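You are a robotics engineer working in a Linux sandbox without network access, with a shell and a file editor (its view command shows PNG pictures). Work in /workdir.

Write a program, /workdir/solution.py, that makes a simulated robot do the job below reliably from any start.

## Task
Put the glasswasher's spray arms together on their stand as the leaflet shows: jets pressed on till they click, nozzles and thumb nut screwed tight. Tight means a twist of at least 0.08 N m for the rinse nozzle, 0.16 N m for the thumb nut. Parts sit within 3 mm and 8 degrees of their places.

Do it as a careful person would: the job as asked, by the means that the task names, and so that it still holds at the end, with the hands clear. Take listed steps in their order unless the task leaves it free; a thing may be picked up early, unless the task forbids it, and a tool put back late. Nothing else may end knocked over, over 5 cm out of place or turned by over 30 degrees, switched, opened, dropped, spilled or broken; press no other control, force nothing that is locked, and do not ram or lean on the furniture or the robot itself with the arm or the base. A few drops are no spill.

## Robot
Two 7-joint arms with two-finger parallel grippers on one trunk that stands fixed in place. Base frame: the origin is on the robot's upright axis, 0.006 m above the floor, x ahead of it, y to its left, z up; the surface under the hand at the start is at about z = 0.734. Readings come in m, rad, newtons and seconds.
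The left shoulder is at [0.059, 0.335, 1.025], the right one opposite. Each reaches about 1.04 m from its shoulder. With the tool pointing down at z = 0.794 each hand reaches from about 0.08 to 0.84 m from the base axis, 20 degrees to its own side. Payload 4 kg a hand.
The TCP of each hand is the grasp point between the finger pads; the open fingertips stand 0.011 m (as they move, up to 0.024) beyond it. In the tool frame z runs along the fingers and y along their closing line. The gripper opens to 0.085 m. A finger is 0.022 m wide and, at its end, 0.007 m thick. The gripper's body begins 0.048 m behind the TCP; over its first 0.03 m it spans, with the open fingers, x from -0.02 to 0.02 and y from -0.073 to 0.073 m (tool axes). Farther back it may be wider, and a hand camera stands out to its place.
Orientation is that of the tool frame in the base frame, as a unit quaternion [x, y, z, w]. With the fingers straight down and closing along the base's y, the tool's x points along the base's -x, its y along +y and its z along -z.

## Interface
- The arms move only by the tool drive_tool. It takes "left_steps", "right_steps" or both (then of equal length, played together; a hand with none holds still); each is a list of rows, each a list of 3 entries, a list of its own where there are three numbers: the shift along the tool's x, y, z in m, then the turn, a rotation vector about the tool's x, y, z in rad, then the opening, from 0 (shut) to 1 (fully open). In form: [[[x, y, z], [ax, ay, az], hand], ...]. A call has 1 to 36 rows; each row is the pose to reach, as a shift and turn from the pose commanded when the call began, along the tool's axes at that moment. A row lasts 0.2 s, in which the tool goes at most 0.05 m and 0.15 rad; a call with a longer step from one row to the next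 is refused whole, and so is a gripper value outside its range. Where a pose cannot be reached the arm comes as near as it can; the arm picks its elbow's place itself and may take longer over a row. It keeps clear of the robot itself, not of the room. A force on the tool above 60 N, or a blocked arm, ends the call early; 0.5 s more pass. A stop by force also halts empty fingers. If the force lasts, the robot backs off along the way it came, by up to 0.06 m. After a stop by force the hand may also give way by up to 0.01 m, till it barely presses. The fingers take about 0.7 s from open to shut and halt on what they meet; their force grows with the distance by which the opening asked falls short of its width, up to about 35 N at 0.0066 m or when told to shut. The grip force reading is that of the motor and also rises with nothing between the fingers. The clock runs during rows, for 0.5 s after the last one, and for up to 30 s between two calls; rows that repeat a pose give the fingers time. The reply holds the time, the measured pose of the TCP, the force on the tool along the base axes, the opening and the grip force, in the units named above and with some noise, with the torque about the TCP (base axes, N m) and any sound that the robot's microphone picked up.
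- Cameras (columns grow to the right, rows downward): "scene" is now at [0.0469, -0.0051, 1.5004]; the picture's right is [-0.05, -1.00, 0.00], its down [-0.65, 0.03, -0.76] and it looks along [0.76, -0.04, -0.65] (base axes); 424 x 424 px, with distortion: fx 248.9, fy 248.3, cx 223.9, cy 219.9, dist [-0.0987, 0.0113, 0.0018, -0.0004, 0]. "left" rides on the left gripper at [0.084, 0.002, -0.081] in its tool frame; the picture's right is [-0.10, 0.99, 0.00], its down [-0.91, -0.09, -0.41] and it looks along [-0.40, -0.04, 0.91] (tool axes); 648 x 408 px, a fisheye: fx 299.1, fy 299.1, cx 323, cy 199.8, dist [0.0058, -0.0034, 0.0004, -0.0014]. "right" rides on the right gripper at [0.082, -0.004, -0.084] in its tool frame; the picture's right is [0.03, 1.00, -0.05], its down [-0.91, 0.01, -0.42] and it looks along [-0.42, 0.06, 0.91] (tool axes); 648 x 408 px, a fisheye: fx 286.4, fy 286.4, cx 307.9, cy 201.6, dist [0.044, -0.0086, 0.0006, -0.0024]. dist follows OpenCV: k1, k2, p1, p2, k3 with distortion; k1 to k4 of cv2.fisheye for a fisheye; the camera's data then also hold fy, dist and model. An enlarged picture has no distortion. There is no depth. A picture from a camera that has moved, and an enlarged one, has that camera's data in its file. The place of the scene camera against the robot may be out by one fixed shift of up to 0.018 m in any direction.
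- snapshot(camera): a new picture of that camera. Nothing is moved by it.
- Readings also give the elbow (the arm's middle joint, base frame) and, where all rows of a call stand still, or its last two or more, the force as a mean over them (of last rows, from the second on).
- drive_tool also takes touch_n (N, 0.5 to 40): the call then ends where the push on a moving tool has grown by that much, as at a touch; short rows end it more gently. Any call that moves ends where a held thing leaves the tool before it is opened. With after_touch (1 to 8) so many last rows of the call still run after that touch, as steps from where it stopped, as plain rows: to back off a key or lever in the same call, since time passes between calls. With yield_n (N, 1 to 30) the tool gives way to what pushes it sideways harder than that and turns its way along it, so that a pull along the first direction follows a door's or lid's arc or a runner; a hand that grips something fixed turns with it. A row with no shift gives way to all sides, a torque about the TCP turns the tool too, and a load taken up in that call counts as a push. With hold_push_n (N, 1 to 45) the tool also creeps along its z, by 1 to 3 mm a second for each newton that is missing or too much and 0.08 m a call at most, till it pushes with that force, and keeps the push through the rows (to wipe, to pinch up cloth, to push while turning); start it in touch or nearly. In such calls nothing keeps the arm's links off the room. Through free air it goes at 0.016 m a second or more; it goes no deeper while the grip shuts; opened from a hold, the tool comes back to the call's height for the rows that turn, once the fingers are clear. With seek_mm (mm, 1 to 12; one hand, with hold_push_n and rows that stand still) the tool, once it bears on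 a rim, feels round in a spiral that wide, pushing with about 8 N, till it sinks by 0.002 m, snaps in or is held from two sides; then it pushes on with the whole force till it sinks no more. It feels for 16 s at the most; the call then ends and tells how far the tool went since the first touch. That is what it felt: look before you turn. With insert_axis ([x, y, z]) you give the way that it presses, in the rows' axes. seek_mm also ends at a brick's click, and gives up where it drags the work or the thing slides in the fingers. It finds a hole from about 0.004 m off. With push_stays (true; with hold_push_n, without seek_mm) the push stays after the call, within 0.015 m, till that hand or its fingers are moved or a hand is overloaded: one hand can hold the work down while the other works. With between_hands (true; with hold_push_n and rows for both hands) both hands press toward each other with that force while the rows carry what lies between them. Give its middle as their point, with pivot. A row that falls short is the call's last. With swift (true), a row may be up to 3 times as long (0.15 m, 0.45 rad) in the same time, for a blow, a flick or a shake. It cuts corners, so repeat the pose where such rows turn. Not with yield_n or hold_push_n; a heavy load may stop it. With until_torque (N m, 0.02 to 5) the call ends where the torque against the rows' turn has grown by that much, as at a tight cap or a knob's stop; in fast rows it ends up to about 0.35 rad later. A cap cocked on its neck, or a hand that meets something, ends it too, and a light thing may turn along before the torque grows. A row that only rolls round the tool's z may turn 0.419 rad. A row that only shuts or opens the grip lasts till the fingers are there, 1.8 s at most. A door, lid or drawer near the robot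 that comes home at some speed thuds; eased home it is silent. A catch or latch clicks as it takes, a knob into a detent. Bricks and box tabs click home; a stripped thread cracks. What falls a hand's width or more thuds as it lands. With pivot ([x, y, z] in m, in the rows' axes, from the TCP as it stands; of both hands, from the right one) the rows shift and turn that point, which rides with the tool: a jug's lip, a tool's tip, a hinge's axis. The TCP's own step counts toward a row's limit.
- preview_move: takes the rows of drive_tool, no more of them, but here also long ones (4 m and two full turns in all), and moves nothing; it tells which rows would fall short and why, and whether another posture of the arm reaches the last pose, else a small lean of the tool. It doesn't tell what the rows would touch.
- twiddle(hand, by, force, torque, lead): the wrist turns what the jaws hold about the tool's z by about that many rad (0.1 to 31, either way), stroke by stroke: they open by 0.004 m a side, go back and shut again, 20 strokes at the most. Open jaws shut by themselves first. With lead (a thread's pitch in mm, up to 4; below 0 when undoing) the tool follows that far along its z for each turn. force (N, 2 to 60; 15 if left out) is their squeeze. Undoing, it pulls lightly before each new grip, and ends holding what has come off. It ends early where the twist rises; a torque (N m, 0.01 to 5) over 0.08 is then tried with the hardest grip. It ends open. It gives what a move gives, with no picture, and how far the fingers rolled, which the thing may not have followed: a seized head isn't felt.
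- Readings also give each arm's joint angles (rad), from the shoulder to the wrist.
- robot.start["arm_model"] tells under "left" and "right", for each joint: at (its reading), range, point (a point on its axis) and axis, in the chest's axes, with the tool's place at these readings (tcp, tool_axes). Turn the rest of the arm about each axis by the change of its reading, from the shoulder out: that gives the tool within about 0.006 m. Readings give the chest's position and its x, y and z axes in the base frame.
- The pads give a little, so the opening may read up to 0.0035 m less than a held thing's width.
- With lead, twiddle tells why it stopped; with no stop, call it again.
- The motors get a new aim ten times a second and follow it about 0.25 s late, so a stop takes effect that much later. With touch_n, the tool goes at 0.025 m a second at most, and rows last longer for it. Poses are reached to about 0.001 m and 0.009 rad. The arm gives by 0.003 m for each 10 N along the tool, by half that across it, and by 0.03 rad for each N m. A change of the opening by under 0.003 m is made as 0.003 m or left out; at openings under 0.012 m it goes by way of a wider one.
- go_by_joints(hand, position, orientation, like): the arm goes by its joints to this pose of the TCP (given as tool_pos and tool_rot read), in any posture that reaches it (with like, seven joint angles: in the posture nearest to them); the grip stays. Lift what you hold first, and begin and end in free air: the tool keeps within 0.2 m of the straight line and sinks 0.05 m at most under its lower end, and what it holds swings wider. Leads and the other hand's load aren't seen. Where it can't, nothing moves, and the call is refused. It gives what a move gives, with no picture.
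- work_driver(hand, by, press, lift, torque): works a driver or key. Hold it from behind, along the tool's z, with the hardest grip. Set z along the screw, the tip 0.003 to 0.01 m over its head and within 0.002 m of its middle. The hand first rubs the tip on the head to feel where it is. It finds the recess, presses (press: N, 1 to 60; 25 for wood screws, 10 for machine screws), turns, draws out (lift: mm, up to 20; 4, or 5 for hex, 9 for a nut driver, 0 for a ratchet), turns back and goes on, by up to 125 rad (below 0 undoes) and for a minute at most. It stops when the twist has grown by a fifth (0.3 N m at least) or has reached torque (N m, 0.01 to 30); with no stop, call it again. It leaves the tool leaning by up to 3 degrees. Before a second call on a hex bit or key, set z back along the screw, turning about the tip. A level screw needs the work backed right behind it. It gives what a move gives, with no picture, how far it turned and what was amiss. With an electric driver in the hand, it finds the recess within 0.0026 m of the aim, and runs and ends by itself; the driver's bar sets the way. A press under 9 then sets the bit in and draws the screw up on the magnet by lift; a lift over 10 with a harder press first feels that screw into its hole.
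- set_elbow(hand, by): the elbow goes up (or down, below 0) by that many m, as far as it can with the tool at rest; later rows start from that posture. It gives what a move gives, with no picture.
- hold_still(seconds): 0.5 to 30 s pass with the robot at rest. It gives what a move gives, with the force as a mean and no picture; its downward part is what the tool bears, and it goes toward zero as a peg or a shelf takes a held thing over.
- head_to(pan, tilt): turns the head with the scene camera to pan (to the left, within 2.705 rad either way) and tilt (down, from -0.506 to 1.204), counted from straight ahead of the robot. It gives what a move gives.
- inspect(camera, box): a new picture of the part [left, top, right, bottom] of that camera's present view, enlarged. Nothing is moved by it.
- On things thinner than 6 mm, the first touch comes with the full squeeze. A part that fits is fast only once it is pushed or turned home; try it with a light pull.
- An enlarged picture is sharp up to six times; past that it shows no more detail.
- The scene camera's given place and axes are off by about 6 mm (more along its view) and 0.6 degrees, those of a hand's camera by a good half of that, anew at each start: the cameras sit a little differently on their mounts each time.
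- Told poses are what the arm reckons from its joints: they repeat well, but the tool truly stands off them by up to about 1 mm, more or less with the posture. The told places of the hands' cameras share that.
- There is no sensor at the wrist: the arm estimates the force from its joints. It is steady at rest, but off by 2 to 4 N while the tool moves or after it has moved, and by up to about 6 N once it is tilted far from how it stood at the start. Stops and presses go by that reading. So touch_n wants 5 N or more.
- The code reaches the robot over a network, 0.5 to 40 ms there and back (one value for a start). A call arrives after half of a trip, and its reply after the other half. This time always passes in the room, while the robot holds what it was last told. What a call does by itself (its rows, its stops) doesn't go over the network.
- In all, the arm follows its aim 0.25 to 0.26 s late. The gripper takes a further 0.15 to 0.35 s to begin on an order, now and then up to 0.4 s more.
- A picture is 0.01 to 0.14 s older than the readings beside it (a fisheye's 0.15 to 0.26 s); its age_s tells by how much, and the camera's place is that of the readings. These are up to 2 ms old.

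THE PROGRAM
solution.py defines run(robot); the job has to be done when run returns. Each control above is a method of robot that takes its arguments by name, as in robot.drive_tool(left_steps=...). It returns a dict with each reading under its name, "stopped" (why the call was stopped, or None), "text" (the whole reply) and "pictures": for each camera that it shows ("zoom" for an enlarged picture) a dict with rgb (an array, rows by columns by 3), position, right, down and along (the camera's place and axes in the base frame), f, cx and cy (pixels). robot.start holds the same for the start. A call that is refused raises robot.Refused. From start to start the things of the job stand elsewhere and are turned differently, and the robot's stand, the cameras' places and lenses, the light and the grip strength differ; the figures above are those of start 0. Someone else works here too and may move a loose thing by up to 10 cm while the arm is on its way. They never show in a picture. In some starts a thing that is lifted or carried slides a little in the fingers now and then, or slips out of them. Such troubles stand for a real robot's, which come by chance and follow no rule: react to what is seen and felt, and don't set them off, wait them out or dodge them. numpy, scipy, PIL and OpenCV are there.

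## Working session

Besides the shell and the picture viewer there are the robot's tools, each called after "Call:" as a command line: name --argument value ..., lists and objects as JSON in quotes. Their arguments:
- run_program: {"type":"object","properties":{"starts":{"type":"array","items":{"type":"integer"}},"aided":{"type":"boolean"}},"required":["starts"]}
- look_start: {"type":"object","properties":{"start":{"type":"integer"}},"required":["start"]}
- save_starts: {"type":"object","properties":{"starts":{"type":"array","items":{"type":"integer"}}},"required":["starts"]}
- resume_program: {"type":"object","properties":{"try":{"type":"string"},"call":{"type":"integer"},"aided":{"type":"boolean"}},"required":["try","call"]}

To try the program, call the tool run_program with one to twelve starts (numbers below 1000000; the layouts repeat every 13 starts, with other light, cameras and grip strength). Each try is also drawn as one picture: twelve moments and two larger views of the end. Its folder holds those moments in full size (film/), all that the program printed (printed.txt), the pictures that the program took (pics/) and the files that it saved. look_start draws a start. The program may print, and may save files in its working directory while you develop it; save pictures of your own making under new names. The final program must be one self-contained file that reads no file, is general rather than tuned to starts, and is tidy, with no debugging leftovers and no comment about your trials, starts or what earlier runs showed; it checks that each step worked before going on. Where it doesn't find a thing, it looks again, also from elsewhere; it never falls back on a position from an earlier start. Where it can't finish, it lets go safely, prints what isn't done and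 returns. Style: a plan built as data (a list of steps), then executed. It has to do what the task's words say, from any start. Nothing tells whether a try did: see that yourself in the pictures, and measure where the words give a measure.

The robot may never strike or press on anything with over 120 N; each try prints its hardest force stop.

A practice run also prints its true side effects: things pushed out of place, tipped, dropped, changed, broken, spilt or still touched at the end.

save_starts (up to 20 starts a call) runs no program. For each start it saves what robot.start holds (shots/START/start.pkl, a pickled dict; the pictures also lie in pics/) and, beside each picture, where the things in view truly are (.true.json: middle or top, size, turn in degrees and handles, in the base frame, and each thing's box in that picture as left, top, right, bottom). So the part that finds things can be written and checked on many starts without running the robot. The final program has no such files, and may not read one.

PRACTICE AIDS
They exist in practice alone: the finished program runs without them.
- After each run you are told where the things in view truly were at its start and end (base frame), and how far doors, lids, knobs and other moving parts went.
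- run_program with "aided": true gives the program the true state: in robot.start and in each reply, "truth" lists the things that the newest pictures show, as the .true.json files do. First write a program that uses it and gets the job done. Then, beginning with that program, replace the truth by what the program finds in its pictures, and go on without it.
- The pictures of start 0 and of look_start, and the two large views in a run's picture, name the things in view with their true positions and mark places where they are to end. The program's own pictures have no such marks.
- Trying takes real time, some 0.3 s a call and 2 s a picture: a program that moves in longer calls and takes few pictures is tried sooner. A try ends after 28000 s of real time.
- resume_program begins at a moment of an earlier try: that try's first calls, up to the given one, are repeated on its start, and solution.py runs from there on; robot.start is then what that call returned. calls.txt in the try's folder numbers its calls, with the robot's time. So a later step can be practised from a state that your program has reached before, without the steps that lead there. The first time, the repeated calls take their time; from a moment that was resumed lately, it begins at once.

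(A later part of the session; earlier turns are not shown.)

```bash
cd /workdir && cat src/d_vision.py src/f_bench.py
```

```text
# ---------------------------------------------------------------- seeing

class Lens:
    """Maps points in a camera's axes (right, down, along) to pixels."""

    def __init__(self, picture):
        self.model, self.dist = picture.get('model'), picture.get('dist')
        self.focus = np.array([picture['f'], picture.get('fy', picture['f'])])
        self.centre = np.array([picture['cx'], picture['cy']])
        self.size = np.array(picture['rgb'].shape[1::-1])

    def pixels(self, points):
        flat = points[..., :2] / np.maximum(points[..., 2:], 0.25 * norm(points[..., :2])[..., None] + 1e-9)
        k, r = self.dist, norm(flat)[..., None] + 1e-12
        if self.model == 'fisheye':
            t = np.arctan(r)
            flat = flat / r * t * (1 + t ** 2 * (k[0] + t ** 2 * (k[1] + t ** 2 * (k[2] + t ** 2 * k[3]))))
        elif k is not None:
            skew = np.array([k[3], k[2]])
            r2 = np.minimum(r, 1.6) ** 2
            flat = flat * (1 + r2 * (k[0] + r2 * (k[1] + r2 * k[4])) + 2 * (flat @ skew)[..., None]) + r2 * skew
        return flat * self.focus + self.centre


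def camera_pose(picture):
    axes = np.column_stack([picture['right'], picture['down'], picture['along']])
    return Pose(picture['position'], Rotation.from_matrix(axes).as_matrix())


def sample(image, pixels):
    """Values of an image at an array (rows, columns, 2) of pixel places."""
    return cv2.remap(image, pixels.astype(np.float32), None, cv2.INTER_LINEAR, borderMode=cv2.BORDER_CONSTANT)


def ramp(value, low, high):
    return np.clip((value - low) / (high - low), 0, 1)


class View:
    """A picture with the pose it was taken from; the blind is what hides things in it."""

    def __init__(self, picture, pose, blind=None):
        self.lens, self.pose, self.blind = Lens(picture), pose, blind or Shape()
        self.rgb = cv2.GaussianBlur(np.asarray(picture['rgb'], np.float32), (0, 0), 0.8)
        tone = 16 * np.sqrt(self.rgb + 8)
        self.dx = cv2.Sobel(tone, cv2.CV_32F, 1, 0, scale=0.125)
        self.dy = cv2.Sobel(tone, cv2.CV_32F, 0, 1, scale=0.125)
        self.grain = max(0.5, float(np.median(np.sqrt((self.dx ** 2 + self.dy ** 2).sum(axis=2)))))
        self.maps = {}

    def behind(self, shape):
        """The same picture with one more shape known to be in the way."""
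        view = copy.copy(self)
        view.blind = self.blind + Shape(hulls=shape.hulls)
        return view

    def pixels(self, points):
        return self.lens.pixels((points - self.pose.p) @ self.pose.R)

    def pixels_per_metre(self, point):
        across = unit(np.cross(point - self.pose.p, self.pose.R[:, 1]))
        return float(norm(self.pixels(point + MM * across) - self.pixels(point))) / MM

    def shows(self, points):
        local = (points - self.pose.p) @ self.pose.R
        pixels = self.lens.pixels(local)
        framed = ((pixels > 3) & (pixels < self.lens.size - 4)).all(axis=1) & (local[:, 2] > 0.53 * norm(local))
        return framed & ~self.blind.hides(points, self.pose.p)

    def trace(self, shape, pose):
        """The shape's edges in the picture: points, pixels, pixel normals, pixel motion per metre."""
        points, tangents = shape.outline(pose.inverse @ self.pose.p)
        points, tangents = pose @ points, tangents @ pose.R.T
        shown = self.shows(points)
        points, tangents = points[shown], tangents[shown]
        pixels, motion = self.motion(points)
        along = unit(np.einsum('nij,nj->ni', motion, tangents) + 1e-9)
        return points, pixels, along[:, ::-1] * [1, -1], motion

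    def face(self, shape, pose):
        points = pose @ shape.face(pose.inverse @ self.pose.p)
        return points[self.shows(points)]

    def motion(self, points):
        pixels = self.pixels(points)
        return pixels, np.stack([self.pixels(points + 1e-5 * axis) - pixels for axis in (X, Y, Z)], axis=2) / 1e-5

    def edge_field(self, blur):
        """Edge direction as a doubled-angle vector, of length one where the edge is clear."""
        blur = max(1, round(blur))
        if blur not in self.maps:
            xx, yy, xy = ((a * b).sum(axis=2) for a, b in ((self.dx, self.dx), (self.dy, self.dy), (self.dx, self.dy)))
            field = np.dstack([xx - yy, 2 * xy]) / (xx + yy + (3 * self.grain) ** 2)[..., None]
            self.maps[blur] = cv2.GaussianBlur(field, (0, 0), blur) * math.hypot(1, blur / 2)
        return self.maps[blur]

    def nearest_edges(self, pixels, normals, spread):
        """For each pixel, the offset along its normal of the likeliest edge, and how likely it is."""
        reach = int(2.5 * spread) + 4
        steps = np.arange(-reach, reach + 1.0)
        tangents = normals[:, ::-1] * [1, -1]
        line = pixels[:, None] + steps[:, None] * normals[:, None]
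        dx, dy = (sum(sample(d, line + t * tangents[:, None]) for t in (-1.5, 0, 1.5)) / 3 for d in (self.dx, self.dy))
        across = norm(dx * normals[:, None, :1] + dy * normals[:, None, 1:])
        aligned = across ** 2 / ((dx ** 2 + dy ** 2).sum(axis=2) + 1e-9)
        before, here, after = across[:, 2:-4], across[:, 3:-3], across[:, 4:-2]
        peak = (here >= before) & (here > after)
        offset = steps[3:-3] + peak * (before - after) / np.minimum(2 * (before - 2 * here + after), -1e-6)
        sharp = (here - np.minimum(across[:, :-6], across[:, 6:])).clip(min=0) ** 2
        clear = peak * sharp / (sharp + (2 * self.grain) ** 2) * aligned[:, 3:-3] ** 6
        likely = clear * np.exp(-0.5 * (offset / spread) ** 2)
        best = (np.arange(len(pixels)), (likely * here ** 0.15).argmax(axis=1))
        return offset[best], likely[best]

    def colour(self, name):
        """How well each pixel goes with a colour, from 0 to 1."""
        if name not in self.maps:
            r, g, b = np.moveaxis(np.log(self.rgb + 6), 2, 0)
            grey = ramp(np.maximum(abs(r - g), abs(g - b)), 0.45, 0.28)
            light = g - np.median(g)
            self.maps[name] = {
                'green': lambda: ramp(g - r, 0.14, 0.26) * ramp(g - b, -0.24, -0.12),
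                'blue': lambda: ramp(b - r, 0.1, 0.25) * ramp(b - g, 0.02, 0.14),
                'yellow': lambda: ramp(r - b, 0.2, 0.42) * ramp(r - g, 0.45, 0.3) * ramp(r - g, -0.3, -0.15),
                'brass': lambda: ramp(r - b, 0.1, 0.38) * ramp(r - g, -0.15, 0.0),
                'white': lambda: grey * ramp(light, -0.6, -0.2),
                'steel': lambda: grey * ramp(light, -1.2, -0.7),
                'black': lambda: grey * ramp(g, math.log(145), math.log(95)),
            }[name]().astype(np.float32)
        return self.maps[name]


def match(views, shape, pose, colour=None):
    """The share of the shape's edges that the pictures bear out, less if its face has not the colour."""
    edges, paint = [], []
    for view in views:
        points, pixels, normals, _ = view.trace(shape, pose)
        if len(points):
            spread = max(0.9, 0.35 * MM * view.pixels_per_metre(points.mean(axis=0)))
            edges.extend(view.nearest_edges(pixels, normals, spread)[1])
        points = view.face(shape, pose) if colour else []
        if len(points):
            paint.extend(sample(view.colour(colour), view.pixels(points)[None])[0])
    return float(sum(edges) / max(len(edges), 24) * (0.3 + 0.7 * np.mean(paint) if paint else 1))


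def fit(views, shape, pose, slack, spreads=(1.2, 0.6, 0.3)):
    """Pulls a pose on to the pictures' edges.

    slack: how far it is expected to be out along and about its own axes.
    spreads: how far off, in mm, edges are looked for in each round.
    """
    slack = np.maximum(np.asarray(slack, float), 1e-7)
    start, change = pose, np.zeros(6)
    for spread in np.repeat(spreads, 3):
        weight, pull = np.diag(slack ** -2), -change / slack ** 2
        for view in views:
            points, pixels, normals, motion = view.trace(shape, pose)
            if len(points) < 8:
                continue
            density = view.pixels_per_metre(points.mean(axis=0))
            offset, likely = view.nearest_edges(pixels, normals, max(0.9, spread * MM * density))
            rate = np.einsum('ni,nij->nj', normals, motion)
            rate = np.c_[rate @ start.R, np.cross(points - pose.p, rate) @ start.R]
            trust = likely * min(1, 60 / len(points)) / max(0.5, 0.6 * spread * MM * density) ** 2
            weight += rate.T @ (rate * trust[:, None])
            pull += rate.T @ (offset * trust)
        change += np.linalg.solve(weight, pull)
        pose = start @ Pose(change[:3], turn(change[3:]))
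    return pose


def sweep(view, shape, pose, shifts, step, colour=None):
    """Rough scores of a shape at many shifts of one pose."""
    points, pixels, normals, motion = view.trace(shape, pose)
    if len(points) < 8:
        return np.zeros(len(shifts))
    some = np.unique(np.linspace(0, len(points) - 1, 90).astype(int))
    pixels, normals, motion = pixels[some], normals[some], motion[some]
    field = view.edge_field(0.5 * step * view.pixels_per_metre(points.mean(axis=0)))
    found = sample(field, pixels + (motion @ shifts.T).transpose(2, 0, 1))
    wanted = np.c_[normals[:, 0] ** 2 - normals[:, 1] ** 2, 2 * normals[:, 0] * normals[:, 1]]
    scores = found.reshape(len(shifts), -1) @ wanted.ravel() / max(len(some), 30)
    if colour:
        pixels, motion = view.motion(view.face(shape, pose))
        if len(pixels):
            scores *= 0.2 + 0.8 * sample(view.colour(colour), pixels + (motion @ shifts.T).transpose(2, 0, 1)).mean(axis=1)
    return scores


def search(views, shape, poses, shifts, step, slack, colour=None, keep=4, apart=0.0):
    """The best fits among all shifts of the poses, begun that far apart, as (score, pose), best first."""
    rough = []
    for pose in poses:
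        scores = sum(sweep(view, shape, pose, shifts, step, colour) for view in views)
        for _ in range(3 if len(poses) > keep else keep):
            best = scores.argmax()
            rough.append((scores[best], pose + shifts[best]))
            scores[norm(shifts - shifts[best]) < max(apart, 2.5 * step)] = -1
    probe = shape.edges[::max(1, len(shape.edges) // 7), 0]
    starts = []
    for _, pose in ranked(rough, best_first=True):
        if all(norm(pose @ probe - other @ probe).max() > max(apart, 2.4 * step) for other in starts):
            starts.append(pose)
        if len(starts) == keep:
            break
    found = []
    for pose in starts:
        pose = fit(views, shape, pose, slack, (0.8 * step / MM, 0.6, 0.3))
        found.append((match(views, shape, pose, colour), pose))
    return ranked(found, best_first=True)


# ---------------------------------------------------------------- what is known of the bench

TABLE_GUESS, TRAY_FLOOR, TRAY_RIM = 0.74, 4 * MM, 15 * MM
TILE, FINE = 42 * MM, 1.5 * MM
NO_SHIFT = np.zeros((1, 3))
GLIMPSED, ARM_SEEN, SEEN, STAND_SEEN, KNOWN, PLAIN = 0.18, 0.22, 0.3, 0.33, 0.42, 0.6


def tray_outlines(views, height, centre, half):
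    """Corners of the green patches of a tray's size on a level plane, the most tray-like first."""
    step = 3 * MM
    points = np.r_[centre[:2], height] + grid(half, step)
    side = math.isqrt(len(points))
    green = np.zeros((side, side), np.float32)
    for view in views:
        green = np.maximum(green, sample(view.colour('green'), view.pixels(points).reshape(side, side, 2)))
    mask = cv2.morphologyEx(np.uint8(green > 0.5), cv2.MORPH_OPEN, np.ones((3, 3)))
    mask = cv2.morphologyEx(mask, cv2.MORPH_CLOSE, np.ones((15, 15)))
    outlines = []
    for contour in cv2.findContours(mask, cv2.RETR_EXTERNAL, cv2.CHAIN_APPROX_NONE)[0]:
        if 0.02 < cv2.contourArea(contour) * step ** 2 < 0.2:
            corners = cv2.boxPoints(cv2.minAreaRect(contour))[:, ::-1] * step + points[0, :2]
            outlines.append(np.c_[corners, [height] * 4])
    return sorted(outlines, key=lambda outline: norm(outline.mean(axis=0)[:2] - centre[:2]))


class Bench:
    """The table, the trays, the stand and the parts, as far as they have been seen."""

    def __init__(self):
        self.table, self.size, self.measured = TABLE_GUESS, MM, False
        self.kit = make_kit(self.size)
        self.trays, self.loose, self.fitted = [], [], {}

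    @property
    def stand(self):
        return self.fitted['stand']

    @property
    def things(self):
        return self.loose + list(self.fitted.values())

    @property
    def overhead(self):
        """A height of the TCP at which the hand passes over all the work."""
        return self.table + 0.22

    def floor(self, point):
        """The point of the table or of a tray under a point."""
        in_tray = any(inside(tray, point) > 0 for tray in self.trays)
        return np.r_[point[:2], self.table + TRAY_FLOOR * in_tray]

    def ground(self, point):
        """Like floor, but on the stand's plate where the point is over that."""
        on_plate = self.fitted and (abs(self.stand.pose.inverse @ point) < PLATE * self.size)[:2].all()
        return self.floor(point) + (PLATE[2] * self.size if on_plate else 0) * Z

    def taken(self, point):
        """Whether a known thing is at a point."""
        return any(thing.kind.shape.distance(thing.pose.inverse @ point[None]) < 4 * MM for thing in self.things)

    def free_spots(self, part):
        """A few places in the trays, well apart, with room to set a part down, as (room, point)."""
        obstacles, spots = self.obstacles(part), []
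        points = [self.floor(point) for tray in self.trays for point in tray.mean(axis=0) + grid(0.16, 0.02)
                  if inside(tray, point) > 0]
        for room, point in ranked([(norm((obstacles - point)[:, :2]).min(), point) for point in points], best_first=True):
            if room > 35 * MM and all(norm(point - other) > 0.07 for _, other in spots):
                spots.append((room, point))
        return spots

    def obstacles(self, *left_out):
        """Points on everything that a hand could meet."""
        points = [thing.points for thing in self.things if thing not in left_out]
        for tray in self.trays:
            inner = tray + 5 * MM * unit(tray.mean(axis=0) - tray)
            for a, b in zip(inner, np.roll(inner, 1, axis=0)):
                points.append(np.linspace(a, b, 45) * [1, 1, 0] + (self.table + TRAY_RIM) * Z)
        return np.vstack(points + [np.empty((0, 3))])

    def assembly(self, *left_out):
        """The stand with what is on it, in the base frame."""
        return sum((thing.kind.shape.at(thing.pose) for thing in self.fitted.values() if thing not in left_out), Shape())

    def point(self, seat, height):
        """A point on the axis of a seat."""
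        return self.fitted[seat.on].pose @ (np.array([seat.x, 0, height]) * self.size)

    def missing(self):
        names = [thing.kind.name for thing in self.things]
        return [kind for kind in self.kit.values() if kind.colour and names.count(kind.name) < kind.count]

    def candidates(self, views, core, shape, colour, centre, half, keep):
        """Fits of an upright thing anywhere in a square of the bench, best first."""
        poses = [Pose(self.floor(centre + shift)) for shift in grid(half, TILE)]
        slack = [2 * MM, 2 * MM, 0.5 * MM if self.measured else 6 * MM, 0, 0]
        found = search(views, core, poses, grid(TILE / 2, FINE), FINE, slack + [0], colour, keep, 10 * MM)
        if shape is not core:
            yaws = np.arange(0, math.pi, 0.025)
            found = [search(views, shape, [upright(pose.p, yaw) for yaw in yaws], NO_SHIFT, 2 * FINE,
                            slack + [0.03], colour, 2)[0] for _, pose in found]
        return ranked(found, best_first=True)

    def glimpses(self, view, centre, half):
        """What may be missing parts in a square of the bench, the likeliest first."""
        view, found = view.behind(self.assembly()), []
        for kind in self.missing():
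            fits = self.candidates([view], kind.core, kind.shape, kind.colour, centre, half, kind.count + 3)
            found += [(score, Thing(kind, pose)) for score, pose in fits if score > GLIMPSED]
        return [thing for _, thing in ranked(found, best_first=True)]

    def resting(self, view, kind, point, tilt):
        """The best fit of a round part that rests near a point, tipped by an angle, as (score, thing)."""
        rest, turnable = kind.rest(tilt), 0 < tilt < HEAD_DOWN
        shape, shifts = kind.shape.at(rest), grid(12 * MM, MM)
        slack = [2 * MM, 2 * MM, 0.5 * MM, 0, 0, 0.15 * turnable]
        poses = [upright(self.ground(point), yaw) for yaw in (np.arange(0, 2 * math.pi, 0.35) if turnable else [0])]
        score, pose = best_of(search([view], shape, [pose], shifts, MM, slack, kind.colour, 1)[0] for pose in poses)
        return score, Thing(kind, pose @ rest)

    def identify(self, view, kinds, point):
        """Which round part rests near a point, and which way up, as (score, thing)."""
        view = view.behind(self.assembly())
        ways = [(kind, tilt) for kind in kinds for tilt in (0, *kind.tilts)]
        fits = [self.resting(view, kind, point, tilt) for kind, tilt in ways if tilt in (0, HEAD_DOWN)]
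        if best_of(fits)[0] < PLAIN:
            fits += [self.resting(view, kind, point, tilt) for kind, tilt in ways if tilt not in (0, HEAD_DOWN)]
        return best_of((score * (0.9 if abs(thing.tilt - PROPPED) < 0.1 else 1), thing) for score, thing in fits)

    def make_out_arm(self, view, part):
        """A spray arm that was glimpsed, which may be propped on something, as (score, thing)."""
        view, kind = view.behind(self.assembly()), part.kind
        poses = [part.pose @ Pose(R=turn(pitch * Y)) + lift * MM * unit(view.pose.p - part.pose.p)
                 for lift in (0, 7, 14, 24) for pitch in (-0.14, -0.07, 0, 0.07, 0.14)]
        slack = [3 * MM, 3 * MM, 5 * MM, 0.05, 0.05, 0.03]
        score, pose = search([view], kind.shape, poses, grid(6 * MM, FINE), FINE, slack, kind.colour, 5)[0]
        return best_of([(match([view], kind.shape, part.pose, kind.colour), part), (score - 0.08, Thing(kind, pose))])

    def check_loose(self, part, view):
        """Makes sure from close by that a loose part lies where it was seen."""
        kind, attitude = part.kind, Pose(R=part.pose.R)
        slack = [2 * MM, 2 * MM, 0.4 * MM, 0, 0, 0.1 * math.sin(part.tilt) if kind.round else 0.03]
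        score, pose = search([view.behind(self.assembly())], kind.shape.at(attitude), [Pose(part.pose.p)],
                             grid(6 * MM, MM), MM, slack, kind.colour, 2)[0]
        if score < SEEN:
            self.loose.remove(part)
            raise Trouble(f'the {kind.name} is not where it was seen')
        part.pose = pose @ attitude

    def check_held(self, part, view):
        """Finds how a part lies in the fingers."""
        kind, pose = part.kind, part.pose
        shifts = grid(6 * MM, MM)[:, [0, 2, 1]] @ pose.R.T
        poses = [pose.turned(pitch * pose.R[:, 1], part.middle) for pitch in (0, -0.12, 0.12)]
        yaw = 0 if kind.round else 0.05
        kept = fit([view], kind.shape, pose, [MM, 0.5 * MM, 0.3 * MM, 0.003, 0.01, yaw])
        kept_score = match([view], kind.shape, kept)
        score, slid = search([view], kind.shape, poses, shifts, MM, [3 * MM, 0.5 * MM, 3 * MM, 0.01, 0.1, yaw])[0]
        if max(score, kept_score) < SEEN:
            raise Trouble(f'the {kind.name} cannot be made out in the fingers')
        part.pose = slid if score > kept_score + 0.04 else kept

    def stack(self):
        """The round things on the spindle, in the stand's frame."""
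        return sum((thing.kind.core.at(Pose(thing.local.p)) for thing in self.fitted.values()
                    if thing.parent and thing.parent is self.stand), Shape())

    def find_stand(self, views, centre, half):
        """Looks for the stand in a square of the bench; tells whether it is there."""
        kind, stack = self.kit['stand'], self.stack()
        score, pose = self.candidates(views, kind.core + stack, kind.shape + stack, None, centre, half, 5)[0]
        if score > STAND_SEEN:
            stand = self.fitted.setdefault('stand', Thing(kind, pose))
            stand.pose = upright(pose.p, stand.pose.yaw + wrap(pose.yaw - stand.pose.yaw, math.pi))
        return score > STAND_SEEN

    def track(self, views):
        """Brings the poses of the stand and of the arms on it up to date."""
        stand = self.stand
        shape = stand.kind.shape + self.stack()
        on_axis = [thing for thing in self.fitted.values() if thing is stand or (thing.parent is stand and thing.kind.round)]
        past_arms = [view.behind(self.assembly(*on_axis)) for view in views]
        poses = [upright(self.floor(stand.pose.p), stand.pose.yaw + yaw) for yaw in np.linspace(-0.2, 0.2, 11)]
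        score, pose = search(past_arms, shape, poses, grid(8 * MM, 2 * MM), 2 * MM, [3 * MM, 3 * MM, 0.2 * MM, 0, 0, 0.03], keep=2)[0]
        if score > STAND_SEEN:
            stand.pose = pose
        elif not self.find_stand(views, stand.pose.p, 0.13):
            raise Trouble('the stand is not where it was seen')
        for arm in self.fitted.values():
            if arm.parent is stand and not arm.kind.round:
                self.track_arm(arm, views)

    def track_arm(self, arm, views):
        riders = [thing for thing in self.fitted.values() if thing.parent is arm]
        shape = sum((thing.kind.shape.at(thing.local) for thing in riders), arm.kind.shape)
        shape.skin = arm.kind.shape.skin
        views = [view.behind(self.assembly(arm, *riders)) for view in views]
        foot, middle = self.stand.pose @ (arm.seat.z * self.size * Z), arm.kind.height / 2 * Z
        for swing in (0.15, math.pi / 2):
            poses = [upright(foot + middle, arm.pose.yaw + yaw) @ Pose(R=turn(tilt * Y)) @ Pose(-middle)
                     for yaw in np.arange(-swing, swing, 0.025) for tilt in (-0.06, 0, 0.06)]
            slack = [0.5 * MM, 0.5 * MM, 0.5 * MM, 0.02, 0.04, 0.03]
            score, pose = search(views, shape, poses, NO_SHIFT, 2 * FINE, slack, arm.kind.colour, 3)[0]
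            if score > ARM_SEEN:
                arm.pose = pose
                return
        raise Trouble(f'the {arm.kind.name} cannot be made out on the stand')

    def sight(self, thing, point, views):
        """The place of a point of a fitted thing, from the edges next to it."""
        views = [view.behind(self.assembly(thing)) for view in views]
        local = thing.pose.inverse @ point
        return fit(views, thing.kind.shape.near(local, 28 * MM), thing.pose, [MM, MM, MM, 0, 0, 0], (0.7, 0.3)) @ local

    def heights_on(self, seat, views):
        """How far over its seat a part is seen on the seat's axis: a list, empty if it is not there."""
        kind, parent = self.kit[seat.kind], self.fitted[seat.on]
        riders = [thing for thing in self.fitted.values() if thing.rides_on(self.fitted.get(seat.name))]
        views = [view.behind(self.assembly(*riders)) for view in views]
        home = Pose(self.point(seat, seat.z), parent.pose.R)
        poses = [home @ Pose(height * Z) for height in np.arange(0, (seat.tip - seat.z + 1) * self.size, 2 * MM)]
        score, pose = search(views, kind.core, poses, grid(MM, MM), MM, [0.4 * MM, 0.4 * MM, 2 * MM, 0.02, 0.02, 0], kind.colour, 3)[0]
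        return [(home.inverse @ pose.p)[2]] if score > SEEN else []
```

```bash
cd /workdir && cat src/i_plan.py src/z_dev.py build.py tmp/lg.sh tmp/ed.py; ls; ls tries 2>/dev/null | tail -30; nproc
```

```text
# ---------------------------------------------------------------- the plan

Seat = namedtuple('Seat', 'name kind on x z tip engaged yaw thread pitch torque', defaults=(0.0,) * 4)
Step = namedtuple('Step', 'words action arguments', defaults=((),))

LOWER_BUSH = Seat('lower bush', 'bush', 'stand', 0, 20, SPINDLE_TIP, 40)
WASH_ARM = Seat('wash arm', 'wash arm', 'stand', 0, 34, SPINDLE_TIP, 40)
JETS = [Seat(f'jet {i + 1}', 'jet', 'wash arm', x, PEG_FOOT, PEG_TIP, 3.5) for i, x in enumerate(PEGS)]
SLEEVE = Seat('sleeve', 'sleeve', 'stand', 0, 58, SPINDLE_TIP, 40)
RINSE_ARM = Seat('rinse arm', 'rinse arm', 'stand', 0, 88, SPINDLE_TIP, 25, math.pi / 2)
NOZZLES = [Seat(f'nozzle {i + 1}', 'nozzle', 'rinse arm', x, STUD_FOOT, STUD_TIP, 2.5, thread=3, pitch=1.0, torque=0.08)
           for i, x in enumerate(STUDS)]
UPPER_BUSH = Seat('upper bush', 'bush', 'stand', 0, 108, SPINDLE_TIP, 20)
NUT = Seat('thumb nut', 'nut', 'stand', 0, 124, SPINDLE_TIP, 2, thread=8, pitch=1.25, torque=0.16)

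PLAN = [
    Step('find the trays', Job.find_trays),
    Step('calibrate the hand cameras', Job.calibrate_cameras),
    Step('find the parts', Job.survey_trays),
    Step('find the stand', Job.find_stand),
    *[Step(f'put on the {seat.name}', Job.put_on, (seat,)) for seat in (LOWER_BUSH, WASH_ARM)],
    *[Step(f'click on {seat.name}', Job.click_on, (seat,)) for seat in JETS],
    *[Step(f'put on the {seat.name}', Job.put_on, (seat,)) for seat in (SLEEVE, RINSE_ARM)],
    *[Step(f'put on {seat.name}', Job.put_on, (seat,)) for seat in NOZZLES],
    *[Step(f'screw {seat.name} tight', Job.screw_tight, (seat,)) for seat in NOZZLES],
    *[Step(f'put on the {seat.name}', Job.put_on, (seat,)) for seat in (UPPER_BUSH, NUT)],
    Step('screw the thumb nut tight', Job.screw_tight, (NUT,)),
    Step('set the arms as the leaflet shows', Job.true_up),
]
WITHDRAW = Step('take the hands clear', Job.withdraw)
ATTEMPTS = 7


def carry_out(job, step):
    """Does one step, with a fresh start after each trouble; tells whether it got done."""
    for attempt in range(ATTEMPTS):
        try:
            if attempt and step is not WITHDRAW:
                job.recover()
            step.action(job, *step.arguments)
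            return True
        except Trouble as trouble:
            print(f'{step.words}: {trouble}')
    return False


def run(robot):
    job = Job(robot)
    left = list(itertools.dropwhile(lambda step: carry_out(job, step), PLAN))
    left += [] if carry_out(job, WITHDRAW) else [WITHDRAW]
    print('Not done: ' + '; '.join(step.words for step in left) if left else 'The spray arms are assembled.')


# ================= development harness =================
import builtins as _b, pickle as _pk, time as _tm, traceback as _tb, sys as _sys, base64 as _b64, zlib as _zl
np.set_printoptions(precision=4,suppress=True,linewidth=200)
_D=dict(n=0,truth={},rec=[],log=None,job=None,t=0,fresh=[])
_NAMES={'stand':'spindle stand','bush':'bearing bush','sleeve':'spacer sleeve','nut':'thumb nut','jet':'wash jet','nozzle':'rinse nozzle','wash arm':'wash arm','rinse arm':'rinse arm'}
def _log(*a):
    if _D['log']: _b.print(*a,file=_D['log'],flush=True)
def print(*a):
    _log('!!',*a); _b.print(*a)
def _r(v,k=1,n=1): return '['+' '.join(f'{x*k:.{n}f}' for x in np.ravel(v))+']'
class _Rec:
    def __init__(s,robot): s._r=robot; s.start=robot.start; s.Refused=robot.Refused; s._keep('start',{},robot.start)
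    def _keep(s,name,kw,r):
        e={k:v for k,v in r.items() if k not in('pictures','text')}
        e['pictures']={c:{k:(v if k!='rgb' else None) for k,v in p.items()} for c,p in (r.get('pictures') or {}).items()}
        _D['rec'].append((name,kw,e))
        if r.get('truth'): _D['fresh']=r['truth']
    def __getattr__(s,name):
        def f(**kw):
            _D['n']+=1
            try: r=getattr(s._r,name)(**kw)
            except s.Refused as e:
                _log(f' #{_D["n"]} {name} REFUSED {e}'); _D['rec'].append((name,kw,str(e))); raise
            s._keep(name,kw,r)
            if 't' in r:
                _D['t']=r['t']; h=kw.get('hand') or ('left' if 'left_steps' in kw else 'right')
                opt={k:v for k,v in kw.items() if k not in('left_steps','right_steps','hand','position','orientation','like')}
                ex={k:r[k] for k in('heard','fingers rolled','strokes') if r.get(k) is not None}
                q=r[h+'_joint angles']
                _log(f' #{_D["n"]} {name[:5]} {h[0]} n={len(kw.get(h+"_steps",[]))} t={r["t"]:.0f} p={_r(r[h+"_tool_pos"],1000)} F={_r(r[h+"_contact_force"],1,0)} gap={r[h+"_finger_gap"]*1000:.1f} q3={q[2]:.2f} q4={q[3]:.2f} q7={q[6]:.1f} ey={r[h+"_elbow"][1]:.2f}',opt or '',ex or '',str(r['stopped'] or '')[:90])
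            else: _log(f' #{_D["n"]} {name}',kw.get('box',''))
            return r
        return f
def _vs(thing):
    c=[t for t in _D['fresh'] if t['name']==_NAMES[thing.kind.name]]
    if not c: return ''
    h={'wash arm':27/24,'rinse arm':22/20}.get(thing.kind.name,1)*thing.kind.height
    m=thing.pose@(h/2*Z); t=min(c,key=lambda t:norm(np.array(t['centre'])-m))
    y='' if thing.kind.round else f' yaw {np.degrees(wrap(thing.pose.yaw-np.radians(t["yaw"]),np.pi)):.1f}'
    return f'{thing.kind.name} err{_r(m-t["centre"],1000)}{y} tilt {np.degrees(np.arccos(min(1,thing.pose.R[2,2]))):.1f}/{t["tilt"]}'
def _gs(g):
    if not g.arm: return 'none'
    a,b=g.start@g.hold.pose,g.goal@g.hold.pose; L=lambda p:math.asin(p.R[2,0])
    return f'{g.cost:.1f} {g.arm.side} lean {L(a):.2f}->{L(b):.2f} at {_r(g.hold.pose.p,1000,0)} twist {g.arm.twist(a):.2f}->{g.arm.twist(b):.2f} stretch {g.arm.stretch(a):.3f}->{g.arm.stretch(b):.3f} tilt {g.part.tilt:.1f}->{math.acos(min(1,g.goal.R[2,2])):.1f}'
def _after(cls,name,fn):
    old=getattr(cls,name)
    def new(self,*a,**k):
        r=old(self,*a,**k); _log('   ',name,fn(self,r,*a)); return r
    setattr(cls,name,new)
_search=search
def search(*a,**k):
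    r=_search(*a,**k); who=_sys._getframe(1).f_code.co_name
    if who not in('candidates','<listcomp>','<genexpr>'): _log('      search',who,_r([s for s,_ in r],1,2))
    return r
_after(Bench,'candidates',lambda s,r,v,core,shape,col,*a:f'{col} r={norm(core.edges[:,0,:2]).max()*1000:.0f} '+' '.join(f'{x:.2f}' for x,_ in r))
_rs=Bench.resting
def _rs2(s,v,k,p,t):
    r=_rs(s,v,k,p,t); _D.setdefault('rs',[]).append(f'{k.name[:3]}{t:.1f}:{r[0]:.2f}'.replace('0.','.')); return r
Bench.resting=_rs2
_after(Bench,'identify',lambda s,r,*a:f'{r[0]:.2f} {_vs(r[1]) or r[1].kind.name} {_r(r[1].middle,1000,0)} | '+' '.join(_D.pop('rs')))
_after(Bench,'make_out_arm',lambda s,r,*a:f'{r[0]:.2f} {_vs(r[1]) or r[1].kind.name} tilt {r[1].tilt:.2f}')
_after(Bench,'check_loose',lambda s,r,p,*a:_vs(p))
_held=Bench.check_held
def _ch(s,p,v,*a):
    l=p.local; r=_held(s,p,v,*a); d=l.inverse@p.local
    _log('    check_held',f'{match([v],p.kind.shape,p.pose):.2f} d{_r(d@(p.kind.height/2*Z)-p.kind.height/2*Z,1000)} r{_r(np.degrees(turn_vector(d.R)))}',_vs(p)); return r
Bench.check_held=_ch
_after(Bench,'track',lambda s,r,*a:f'{_r(s.stand.pose.p,1000)} {np.degrees(s.stand.pose.yaw):.1f} '+'; '.join((f'rel {np.degrees(wrap(t.local.yaw,np.pi)):.1f} ' if t.parent else '')+_vs(t) for t in s.fitted.values() if not t.kind.round))
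_after(Bench,'find_stand',lambda s,r,*a:r and _vs(s.stand))
_after(Bench,'sight',lambda s,r,t,p,*a:f'{_r(r,1000)} moved {_r(r-p,1000)}')
_after(Bench,'heights_on',lambda s,r,seat,*a:_r(r,1000)+(_vs(s.fitted[seat.name]) if seat.name in s.fitted else ''))
_after(Mover,'calibrate',lambda s,r,arm,name,*a:f'{arm.side} {name} {_r(arm.mount.R@arm.mount_error.p,1000)} {_r(np.degrees(turn_vector(arm.mount_error.R)),1,2)} size {s.bench.size*1000:.4f} table {s.bench.table:.4f}')
_after(Mover,'choose_grasp',lambda s,r,*a:_gs(r))
_after(Job,'outline_tray',lambda s,r,arm,i:f'{_r(s.bench.trays[i].mean(0),1000,0)} {_r(norm(np.diff(s.bench.trays[i],axis=0))[:2],1000,0)}')
_after(Mover,'choose_stance',lambda s,r,*a:f'{r[0].side} lean {math.acos(min(1,-r[1].R[2,2])):.2f} swing {r[2]:.1f}')
def _py(thing):
    c=[t for t in _D['fresh'] if t['name']==_NAMES[thing.kind.name]]
    return c and (lambda t:f"{_r(t['centre'],1000)} yaw {t['yaw']} tilt {t['tilt']}")(min(c,key=lambda t:norm(np.array(t['centre'])-thing.middle)))
_after(Job,'stroke',lambda s,r,arm,p,*a:f'{_py(p)} | {_py(p.parent)} q3 {arm.reading("joint angles")[2]:.2f}')
def _tw(s,r,arm,p,axis,*a):
    a,b=[e for _,_,e in _D['rec'][-3:-1]]; d=lambda k:np.array(a[arm.side+k])-b[arm.side+k]
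    return f'{r:.2f} dT {d("_ft_torque")[2]:.2f} dF {np.cross(d("_contact_force"),axis-s.bench.stand.pose.p)[2]:.2f} grip {a[arm.side+"_gripper_force"]} {_py(p)} | {_py(p.parent)}'
_after(Job,'try_twist',_tw)
def _state(job):
    b=job.bench; P=lambda p:p and (p.p,p.R)
    names={id(t):n for n,t in b.fitted.items()}
    return dict(arms=[(P(a.mount_error),a.calibrated,a.opening,a.parked,a.rest,a.joint_points,a.joint_axes,P(a.rest_pose),P(a.mount)) for a in job.arms],ahead=job.ahead,
        bench=(b.table,b.size,b.measured,b.trays,None),loose=[(t.kind.name,P(t.pose)) for t in b.loose],
        fitted=[(n,t.kind.name,P(t.local),names.get(id(t.parent)),t.fast) for n,t in b.fitted.items()])
def _restore(job,s):
    b=job.bench; Q=lambda p:p and Pose(*p); job.ahead=s['ahead']
    for a,v in zip(job.arms,s['arms']):
        a.mount_error,a.calibrated,a.opening,a.parked,a.rest,a.joint_points,a.joint_axes,a.rest_pose,a.mount=Q(v[0]),*v[1:7],Q(v[7]),Q(v[8])
    b.table,b.size,b.measured,b.trays,p=s['bench']; b.kit=make_kit(b.size)
    b.loose=[Thing(b.kit[k],Q(p)) for k,p in s['loose']]
    seats={x.name:x for st in PLAN for x in st.arguments if isinstance(x,Seat)}
    for n,k,p,par,*fast in s['fitted']:
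        t=b.fitted[n]=Thing(b.kit[k],Q(p)); t.parent=b.fitted.get(par); t.seat=seats.get(n); t.fast=fast[0] if fast else k=='jet'
_carry=carry_out
def carry_out(job,step):
    i=(PLAN+[WITHDRAW]).index(step)
    if _RESUME and i<_RESUME[0]: return True
    if _RESUME and i==_RESUME[0]: _restore(job,_pk.loads(_zl.decompress(_b64.b64decode(_RESUME[1]))))
    if _STOP is not None and i>=_STOP: raise KeyboardInterrupt
    _D['job']=job; _D.setdefault('states',{})[i]=(_D['n'],_state(job))
    _log(f'== {i} {step.words}  (call {_D["n"]}, t {_D["t"]:.0f}, cpu {_tm.process_time():.0f}, wall {_tm.time()-_D["t0"]:.0f})')
    return _carry(job,step)
_run=run
def run(robot,save=True):
    _D['log']=_D['log'] or open('log.txt','w'); _D['t0']=_tm.time()
    try: _run(_Rec(robot))
    except KeyboardInterrupt: pass
    except Exception: _log(_tb.format_exc()[-700:]); _b.print('CRASH')
    _log(f'== end (call {_D["n"]}, t {_D["t"]:.0f}, cpu {_tm.process_time():.0f}, wall {_tm.time()-_D["t0"]:.0f})')
    if save: _pk.dump(dict(rec=_D['rec'],states=_D.get('states'),resume=_RESUME),open('rec.pkl','wb'))
#!/usr/bin/env python3
"""build.py [final] [stop=N] [resume=RUN:STEP] [extra=file]"""
import glob,sys,pickle,base64,zlib
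a=dict(x.split('=') if '=' in x else (x,1) for x in sys.argv[1:])
s=''.join(open(f).read() for f in sorted(glob.glob('/workdir/src/[a-y]_*.py')))
if 'final' not in a:
    res=None
    if 'resume' in a:
        run,step=a['resume'].split(':'); d=glob.glob(f'/workdir/runs/{run}*')[0]; D=pickle.load(open(d+'/rec.pkl','rb')); n,st=D['states'][int(step)]; tot=int(open(d+'/calls.txt').read().strip().split('\n')[-1].split()[0])
        res=(int(step),base64.b64encode(zlib.compress(pickle.dumps(st))).decode()); print('resume',d.split('/')[-1],'call',n+tot-(len(D['rec'])-1))
    s+=open('/workdir/src/z_dev.py').read()+f"_STOP={a.get('stop')}\n_RESUME={res!r}\n"
    if 'extra' in a: s+=open(a['extra']).read()
open('/workdir/solution.py','w').write(s); compile(s,'solution.py','exec'); print(len(s.split('\n')),'lines')
#!/bin/bash
# lg.sh [run prefix] from-step to-step [all]
d=/workdir/runs/$1; [ -d $d ] || d=$(ls -d /workdir/runs/$1* | tail -1)
awk -v a=$2 -v b=${3:-99} '/^== /{s=($2=="end")?s:$2} s>=a&&s<=b' $d/log.txt | if [ -z "$4" ]; then grep -v "^ #[0-9]* \(drive\|go_by\|inspect\|snapshot\)[^{]*$"; else cat; fi | sed 's/stopped in row/stop/; s/(\(left\|right\) hand)//; s/the force on the tool changed by as much as was asked.*/touch/; s/  */ /g' | cut -c1-200
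def ed(f,*pairs):
    f='/workdir/src/'+f; s=open(f).read()
    for a,b in zip(pairs[::2],pairs[1::2]):
        assert s.count(a)==1,(f,s.count(a),a); s=s.replace(a,b)
    open(f,'w').write(s)
def fn(f,name,new):
    """replace a def (any indent) by new text"""
    import re
    f='/workdir/src/'+f; L=open(f).read().split('\n')
    i=[k for k,l in enumerate(L) if re.match(r'\s*def '+name+r'\(',l)]; assert len(i)==1,(name,i); i=i[0]
    ind=len(L[i])-len(L[i].lstrip()); j=i+1
    while j<len(L) and (not L[j].strip() or len(L[j])-len(L[j].lstrip())>ind): j+=1
    while not L[j-1].strip(): j-=1
    L[i:j]=new.strip('\n').split('\n') if new.strip() else []
    if not new.strip():
        while i<len(L) and not L[i].strip() and not L[i-1].strip() and (ind or not L[i-2].strip()): del L[i]
    open(f,'w').write('\n'.join(L))
build.py
old
pics
runs
shots
solution.py
src
start0
tmp
2
```

```bash
cd /workdir; cat tmp/w2.py tmp/w1.py tmp/n1.py tmp/i1.py
```

```text
exec(open('/workdir/tmp/replay.py').read())
S=[]
for run in ['030_start1','030_start12','030_start8','030_start4','028_start9']:
    f=Fake(run); job=Job(f); prev=f.rec[0][2]
    for n,kw,e in f.rec[1:]:
        if isinstance(e,str) or 't' not in e: continue
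        if n=='set_elbow' and run[:3]=='030' and len(S)<700:
            h=kw['hand']; print('set',h[0],'%.2f->%.2f dz %.3f'%(prev[h+'_joint angles'][2],e[h+'_joint angles'][2],e[h+'_elbow'][2]-prev[h+'_elbow'][2]),end=' | ')
        if n=='drive_tool' and not e['stopped']:
            h='left' if 'left_steps' in kw else 'right'; arm=[a for a in job.arms if a.side==h][0]
            q0,q1=np.array(prev[h+'_joint angles']),np.array(e[h+'_joint angles'])
            S.append((arm,q0,kw[h+'_steps'],q1))
        prev=e
S=[s for s in S if abs(s[1]-s[3]).max()>.3]; print(len(S)); print(S[0][0].limits.T)
S=S[::3]
def pred(arm,q,rows,w):
    q=q.copy(); P=arm.forward(q)[0]
    for sh,tv,_ in rows:
        g=P@Pose(sh,turn(tv))
        for _ in range(2):
            now,points,axes=arm.forward(q); miss=np.r_[g.p-now.p,turn_vector(g.R@now.R.T)]
            J=np.vstack([np.cross(axes,now.p-points).T,axes.T]); q+=w*(J.T@np.linalg.solve((J*w)@J.T+1e-5*np.eye(6),miss))
    return q
E=np.array([(s[3][2]-s[1][2],pred(*s[:3],np.ones(7))[2]-s[1][2],s[1][2],len(s[2])) for s in S])
print(np.std(E[:,0]),np.std(E[:,0]-E[:,1])); print(E[np.argsort(-abs(E[:,0]-E[:,1]))[:10]].round(2).tolist())
import pickle,glob,numpy as np
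np.set_printoptions(precision=2,suppress=True,linewidth=200)
for d in sorted(glob.glob('runs/0[23]*/rec.pkl')):
    rec=pickle.load(open(d,'rb'))['rec']; E=[e for _,_,e in rec if not isinstance(e,str) and 't' in e]
    hits=[e for e in E if e['stopped'] and 'blocked' in e['stopped']]
    ok=[e for e in E if not e['stopped']]
    if not d.startswith('runs/030') and not hits: continue
    m=min(ok,key=lambda e:e['right_elbow'][1]); l=max(ok,key=lambda e:e['left_elbow'][1])
    print(d[5:-8],'min ok',np.array(m['right_elbow']),'left max',np.array(l['left_elbow']),'hits',*[np.array(e['right_elbow']) for e in hits])
import pickle,glob,re,sys,numpy as np
pat,kind=sys.argv[1:3]
N={'nozzle':('rinse nozzle','rinse arm',95,22),'jet':('wash jet','wash arm',0,27)}[kind]
for d in sorted(glob.glob(f'runs/{pat}*/rec.pkl')):
    D=pickle.load(open(d,'rb')); rec=D['rec']; L=open(d[:-7]+'log.txt').read().split('\n'); on=False; tip=None; out=[]
    s=D['states'][max(D['states'])][1]['bench'][1]*1000
    for l in L:
        if l.startswith('== '): on=kind in l and 'screw' not in l
        if not on: continue
        m=re.match(r'\s+sight \[(.*?)\]',l)
        if m: tip=np.array(m[1].split(),float)
        m=re.match(r" #(\d+) drive (\w).*'touch_n': 7",l)
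        if m and tip is not None:
            i=int(m[1]); h={'l':'left','r':'right'}[m[2]]; e0,e=rec[i-1][2],rec[i][2]
            def g(e,n):
                c=[t for t in e['truth'] if t['name']==n]; return c and min(c,key=lambda t:np.linalg.norm(np.array(t['centre'])-e[h+'_tool_pos']))
            p,a,a0=g(e,N[0]),g(e,N[1]),g(e0,N[1])
            if not(p and a): continue
            v=(np.array(p['centre'])-a['centre'])*1000; r=np.hypot(*v[:2]); x=N[2] or (120 if r>90 else 65)
            out.append(f"#{i} sunk {(e0[h+'_tool_pos'][2]-e[h+'_tool_pos'][2])*1000-3:.1f} dr {r-x*s:.0f} dz {v[2]:.0f} tilt {a0['tilt']}>{a['tilt']},{p['tilt']}")
    print(d[5:-8],f's={s:.2f}',' | '.join(out[:int(sys.argv[3])]))
import sys,re,collections,glob
T=collections.defaultdict(list);F=collections.defaultdict(list)
for f in sorted(glob.glob(f'runs/{sys.argv[1]}*/log.txt')):
  for l in open(f):
    if l.startswith(' #'): n=l.split()[0]
    m=re.match(r'\s+identify ([\d.]+) (\w+) (?:err\[(.*?)\].*?tilt ([\d.]+)/(\d+))?',l)
    if not m: continue
    ok=m[3] and max(abs(float(x)) for x in m[3].split())<6; tag=f[14:-8]+n; s=float(m[1])
    if ok and abs(float(m[4])-float(m[5]))>15 and not(m[2] in('bush','sleeve') and abs(180-float(m[4])-float(m[5]))<15): print('TILT',tag,l.strip()[9:130])
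    elif not ok and s>.42: print('FALSE',tag,m[1],m[2],m[4],end='; ')
    (T if ok else F)[m[2],float(m[4] or 0)>10].append(s)
print()
for k in sorted({*T,*F}): print(k,len(T[k]),sorted(T[k])[:8],'false',len(F[k]),sorted(F[k])[-4:])
```

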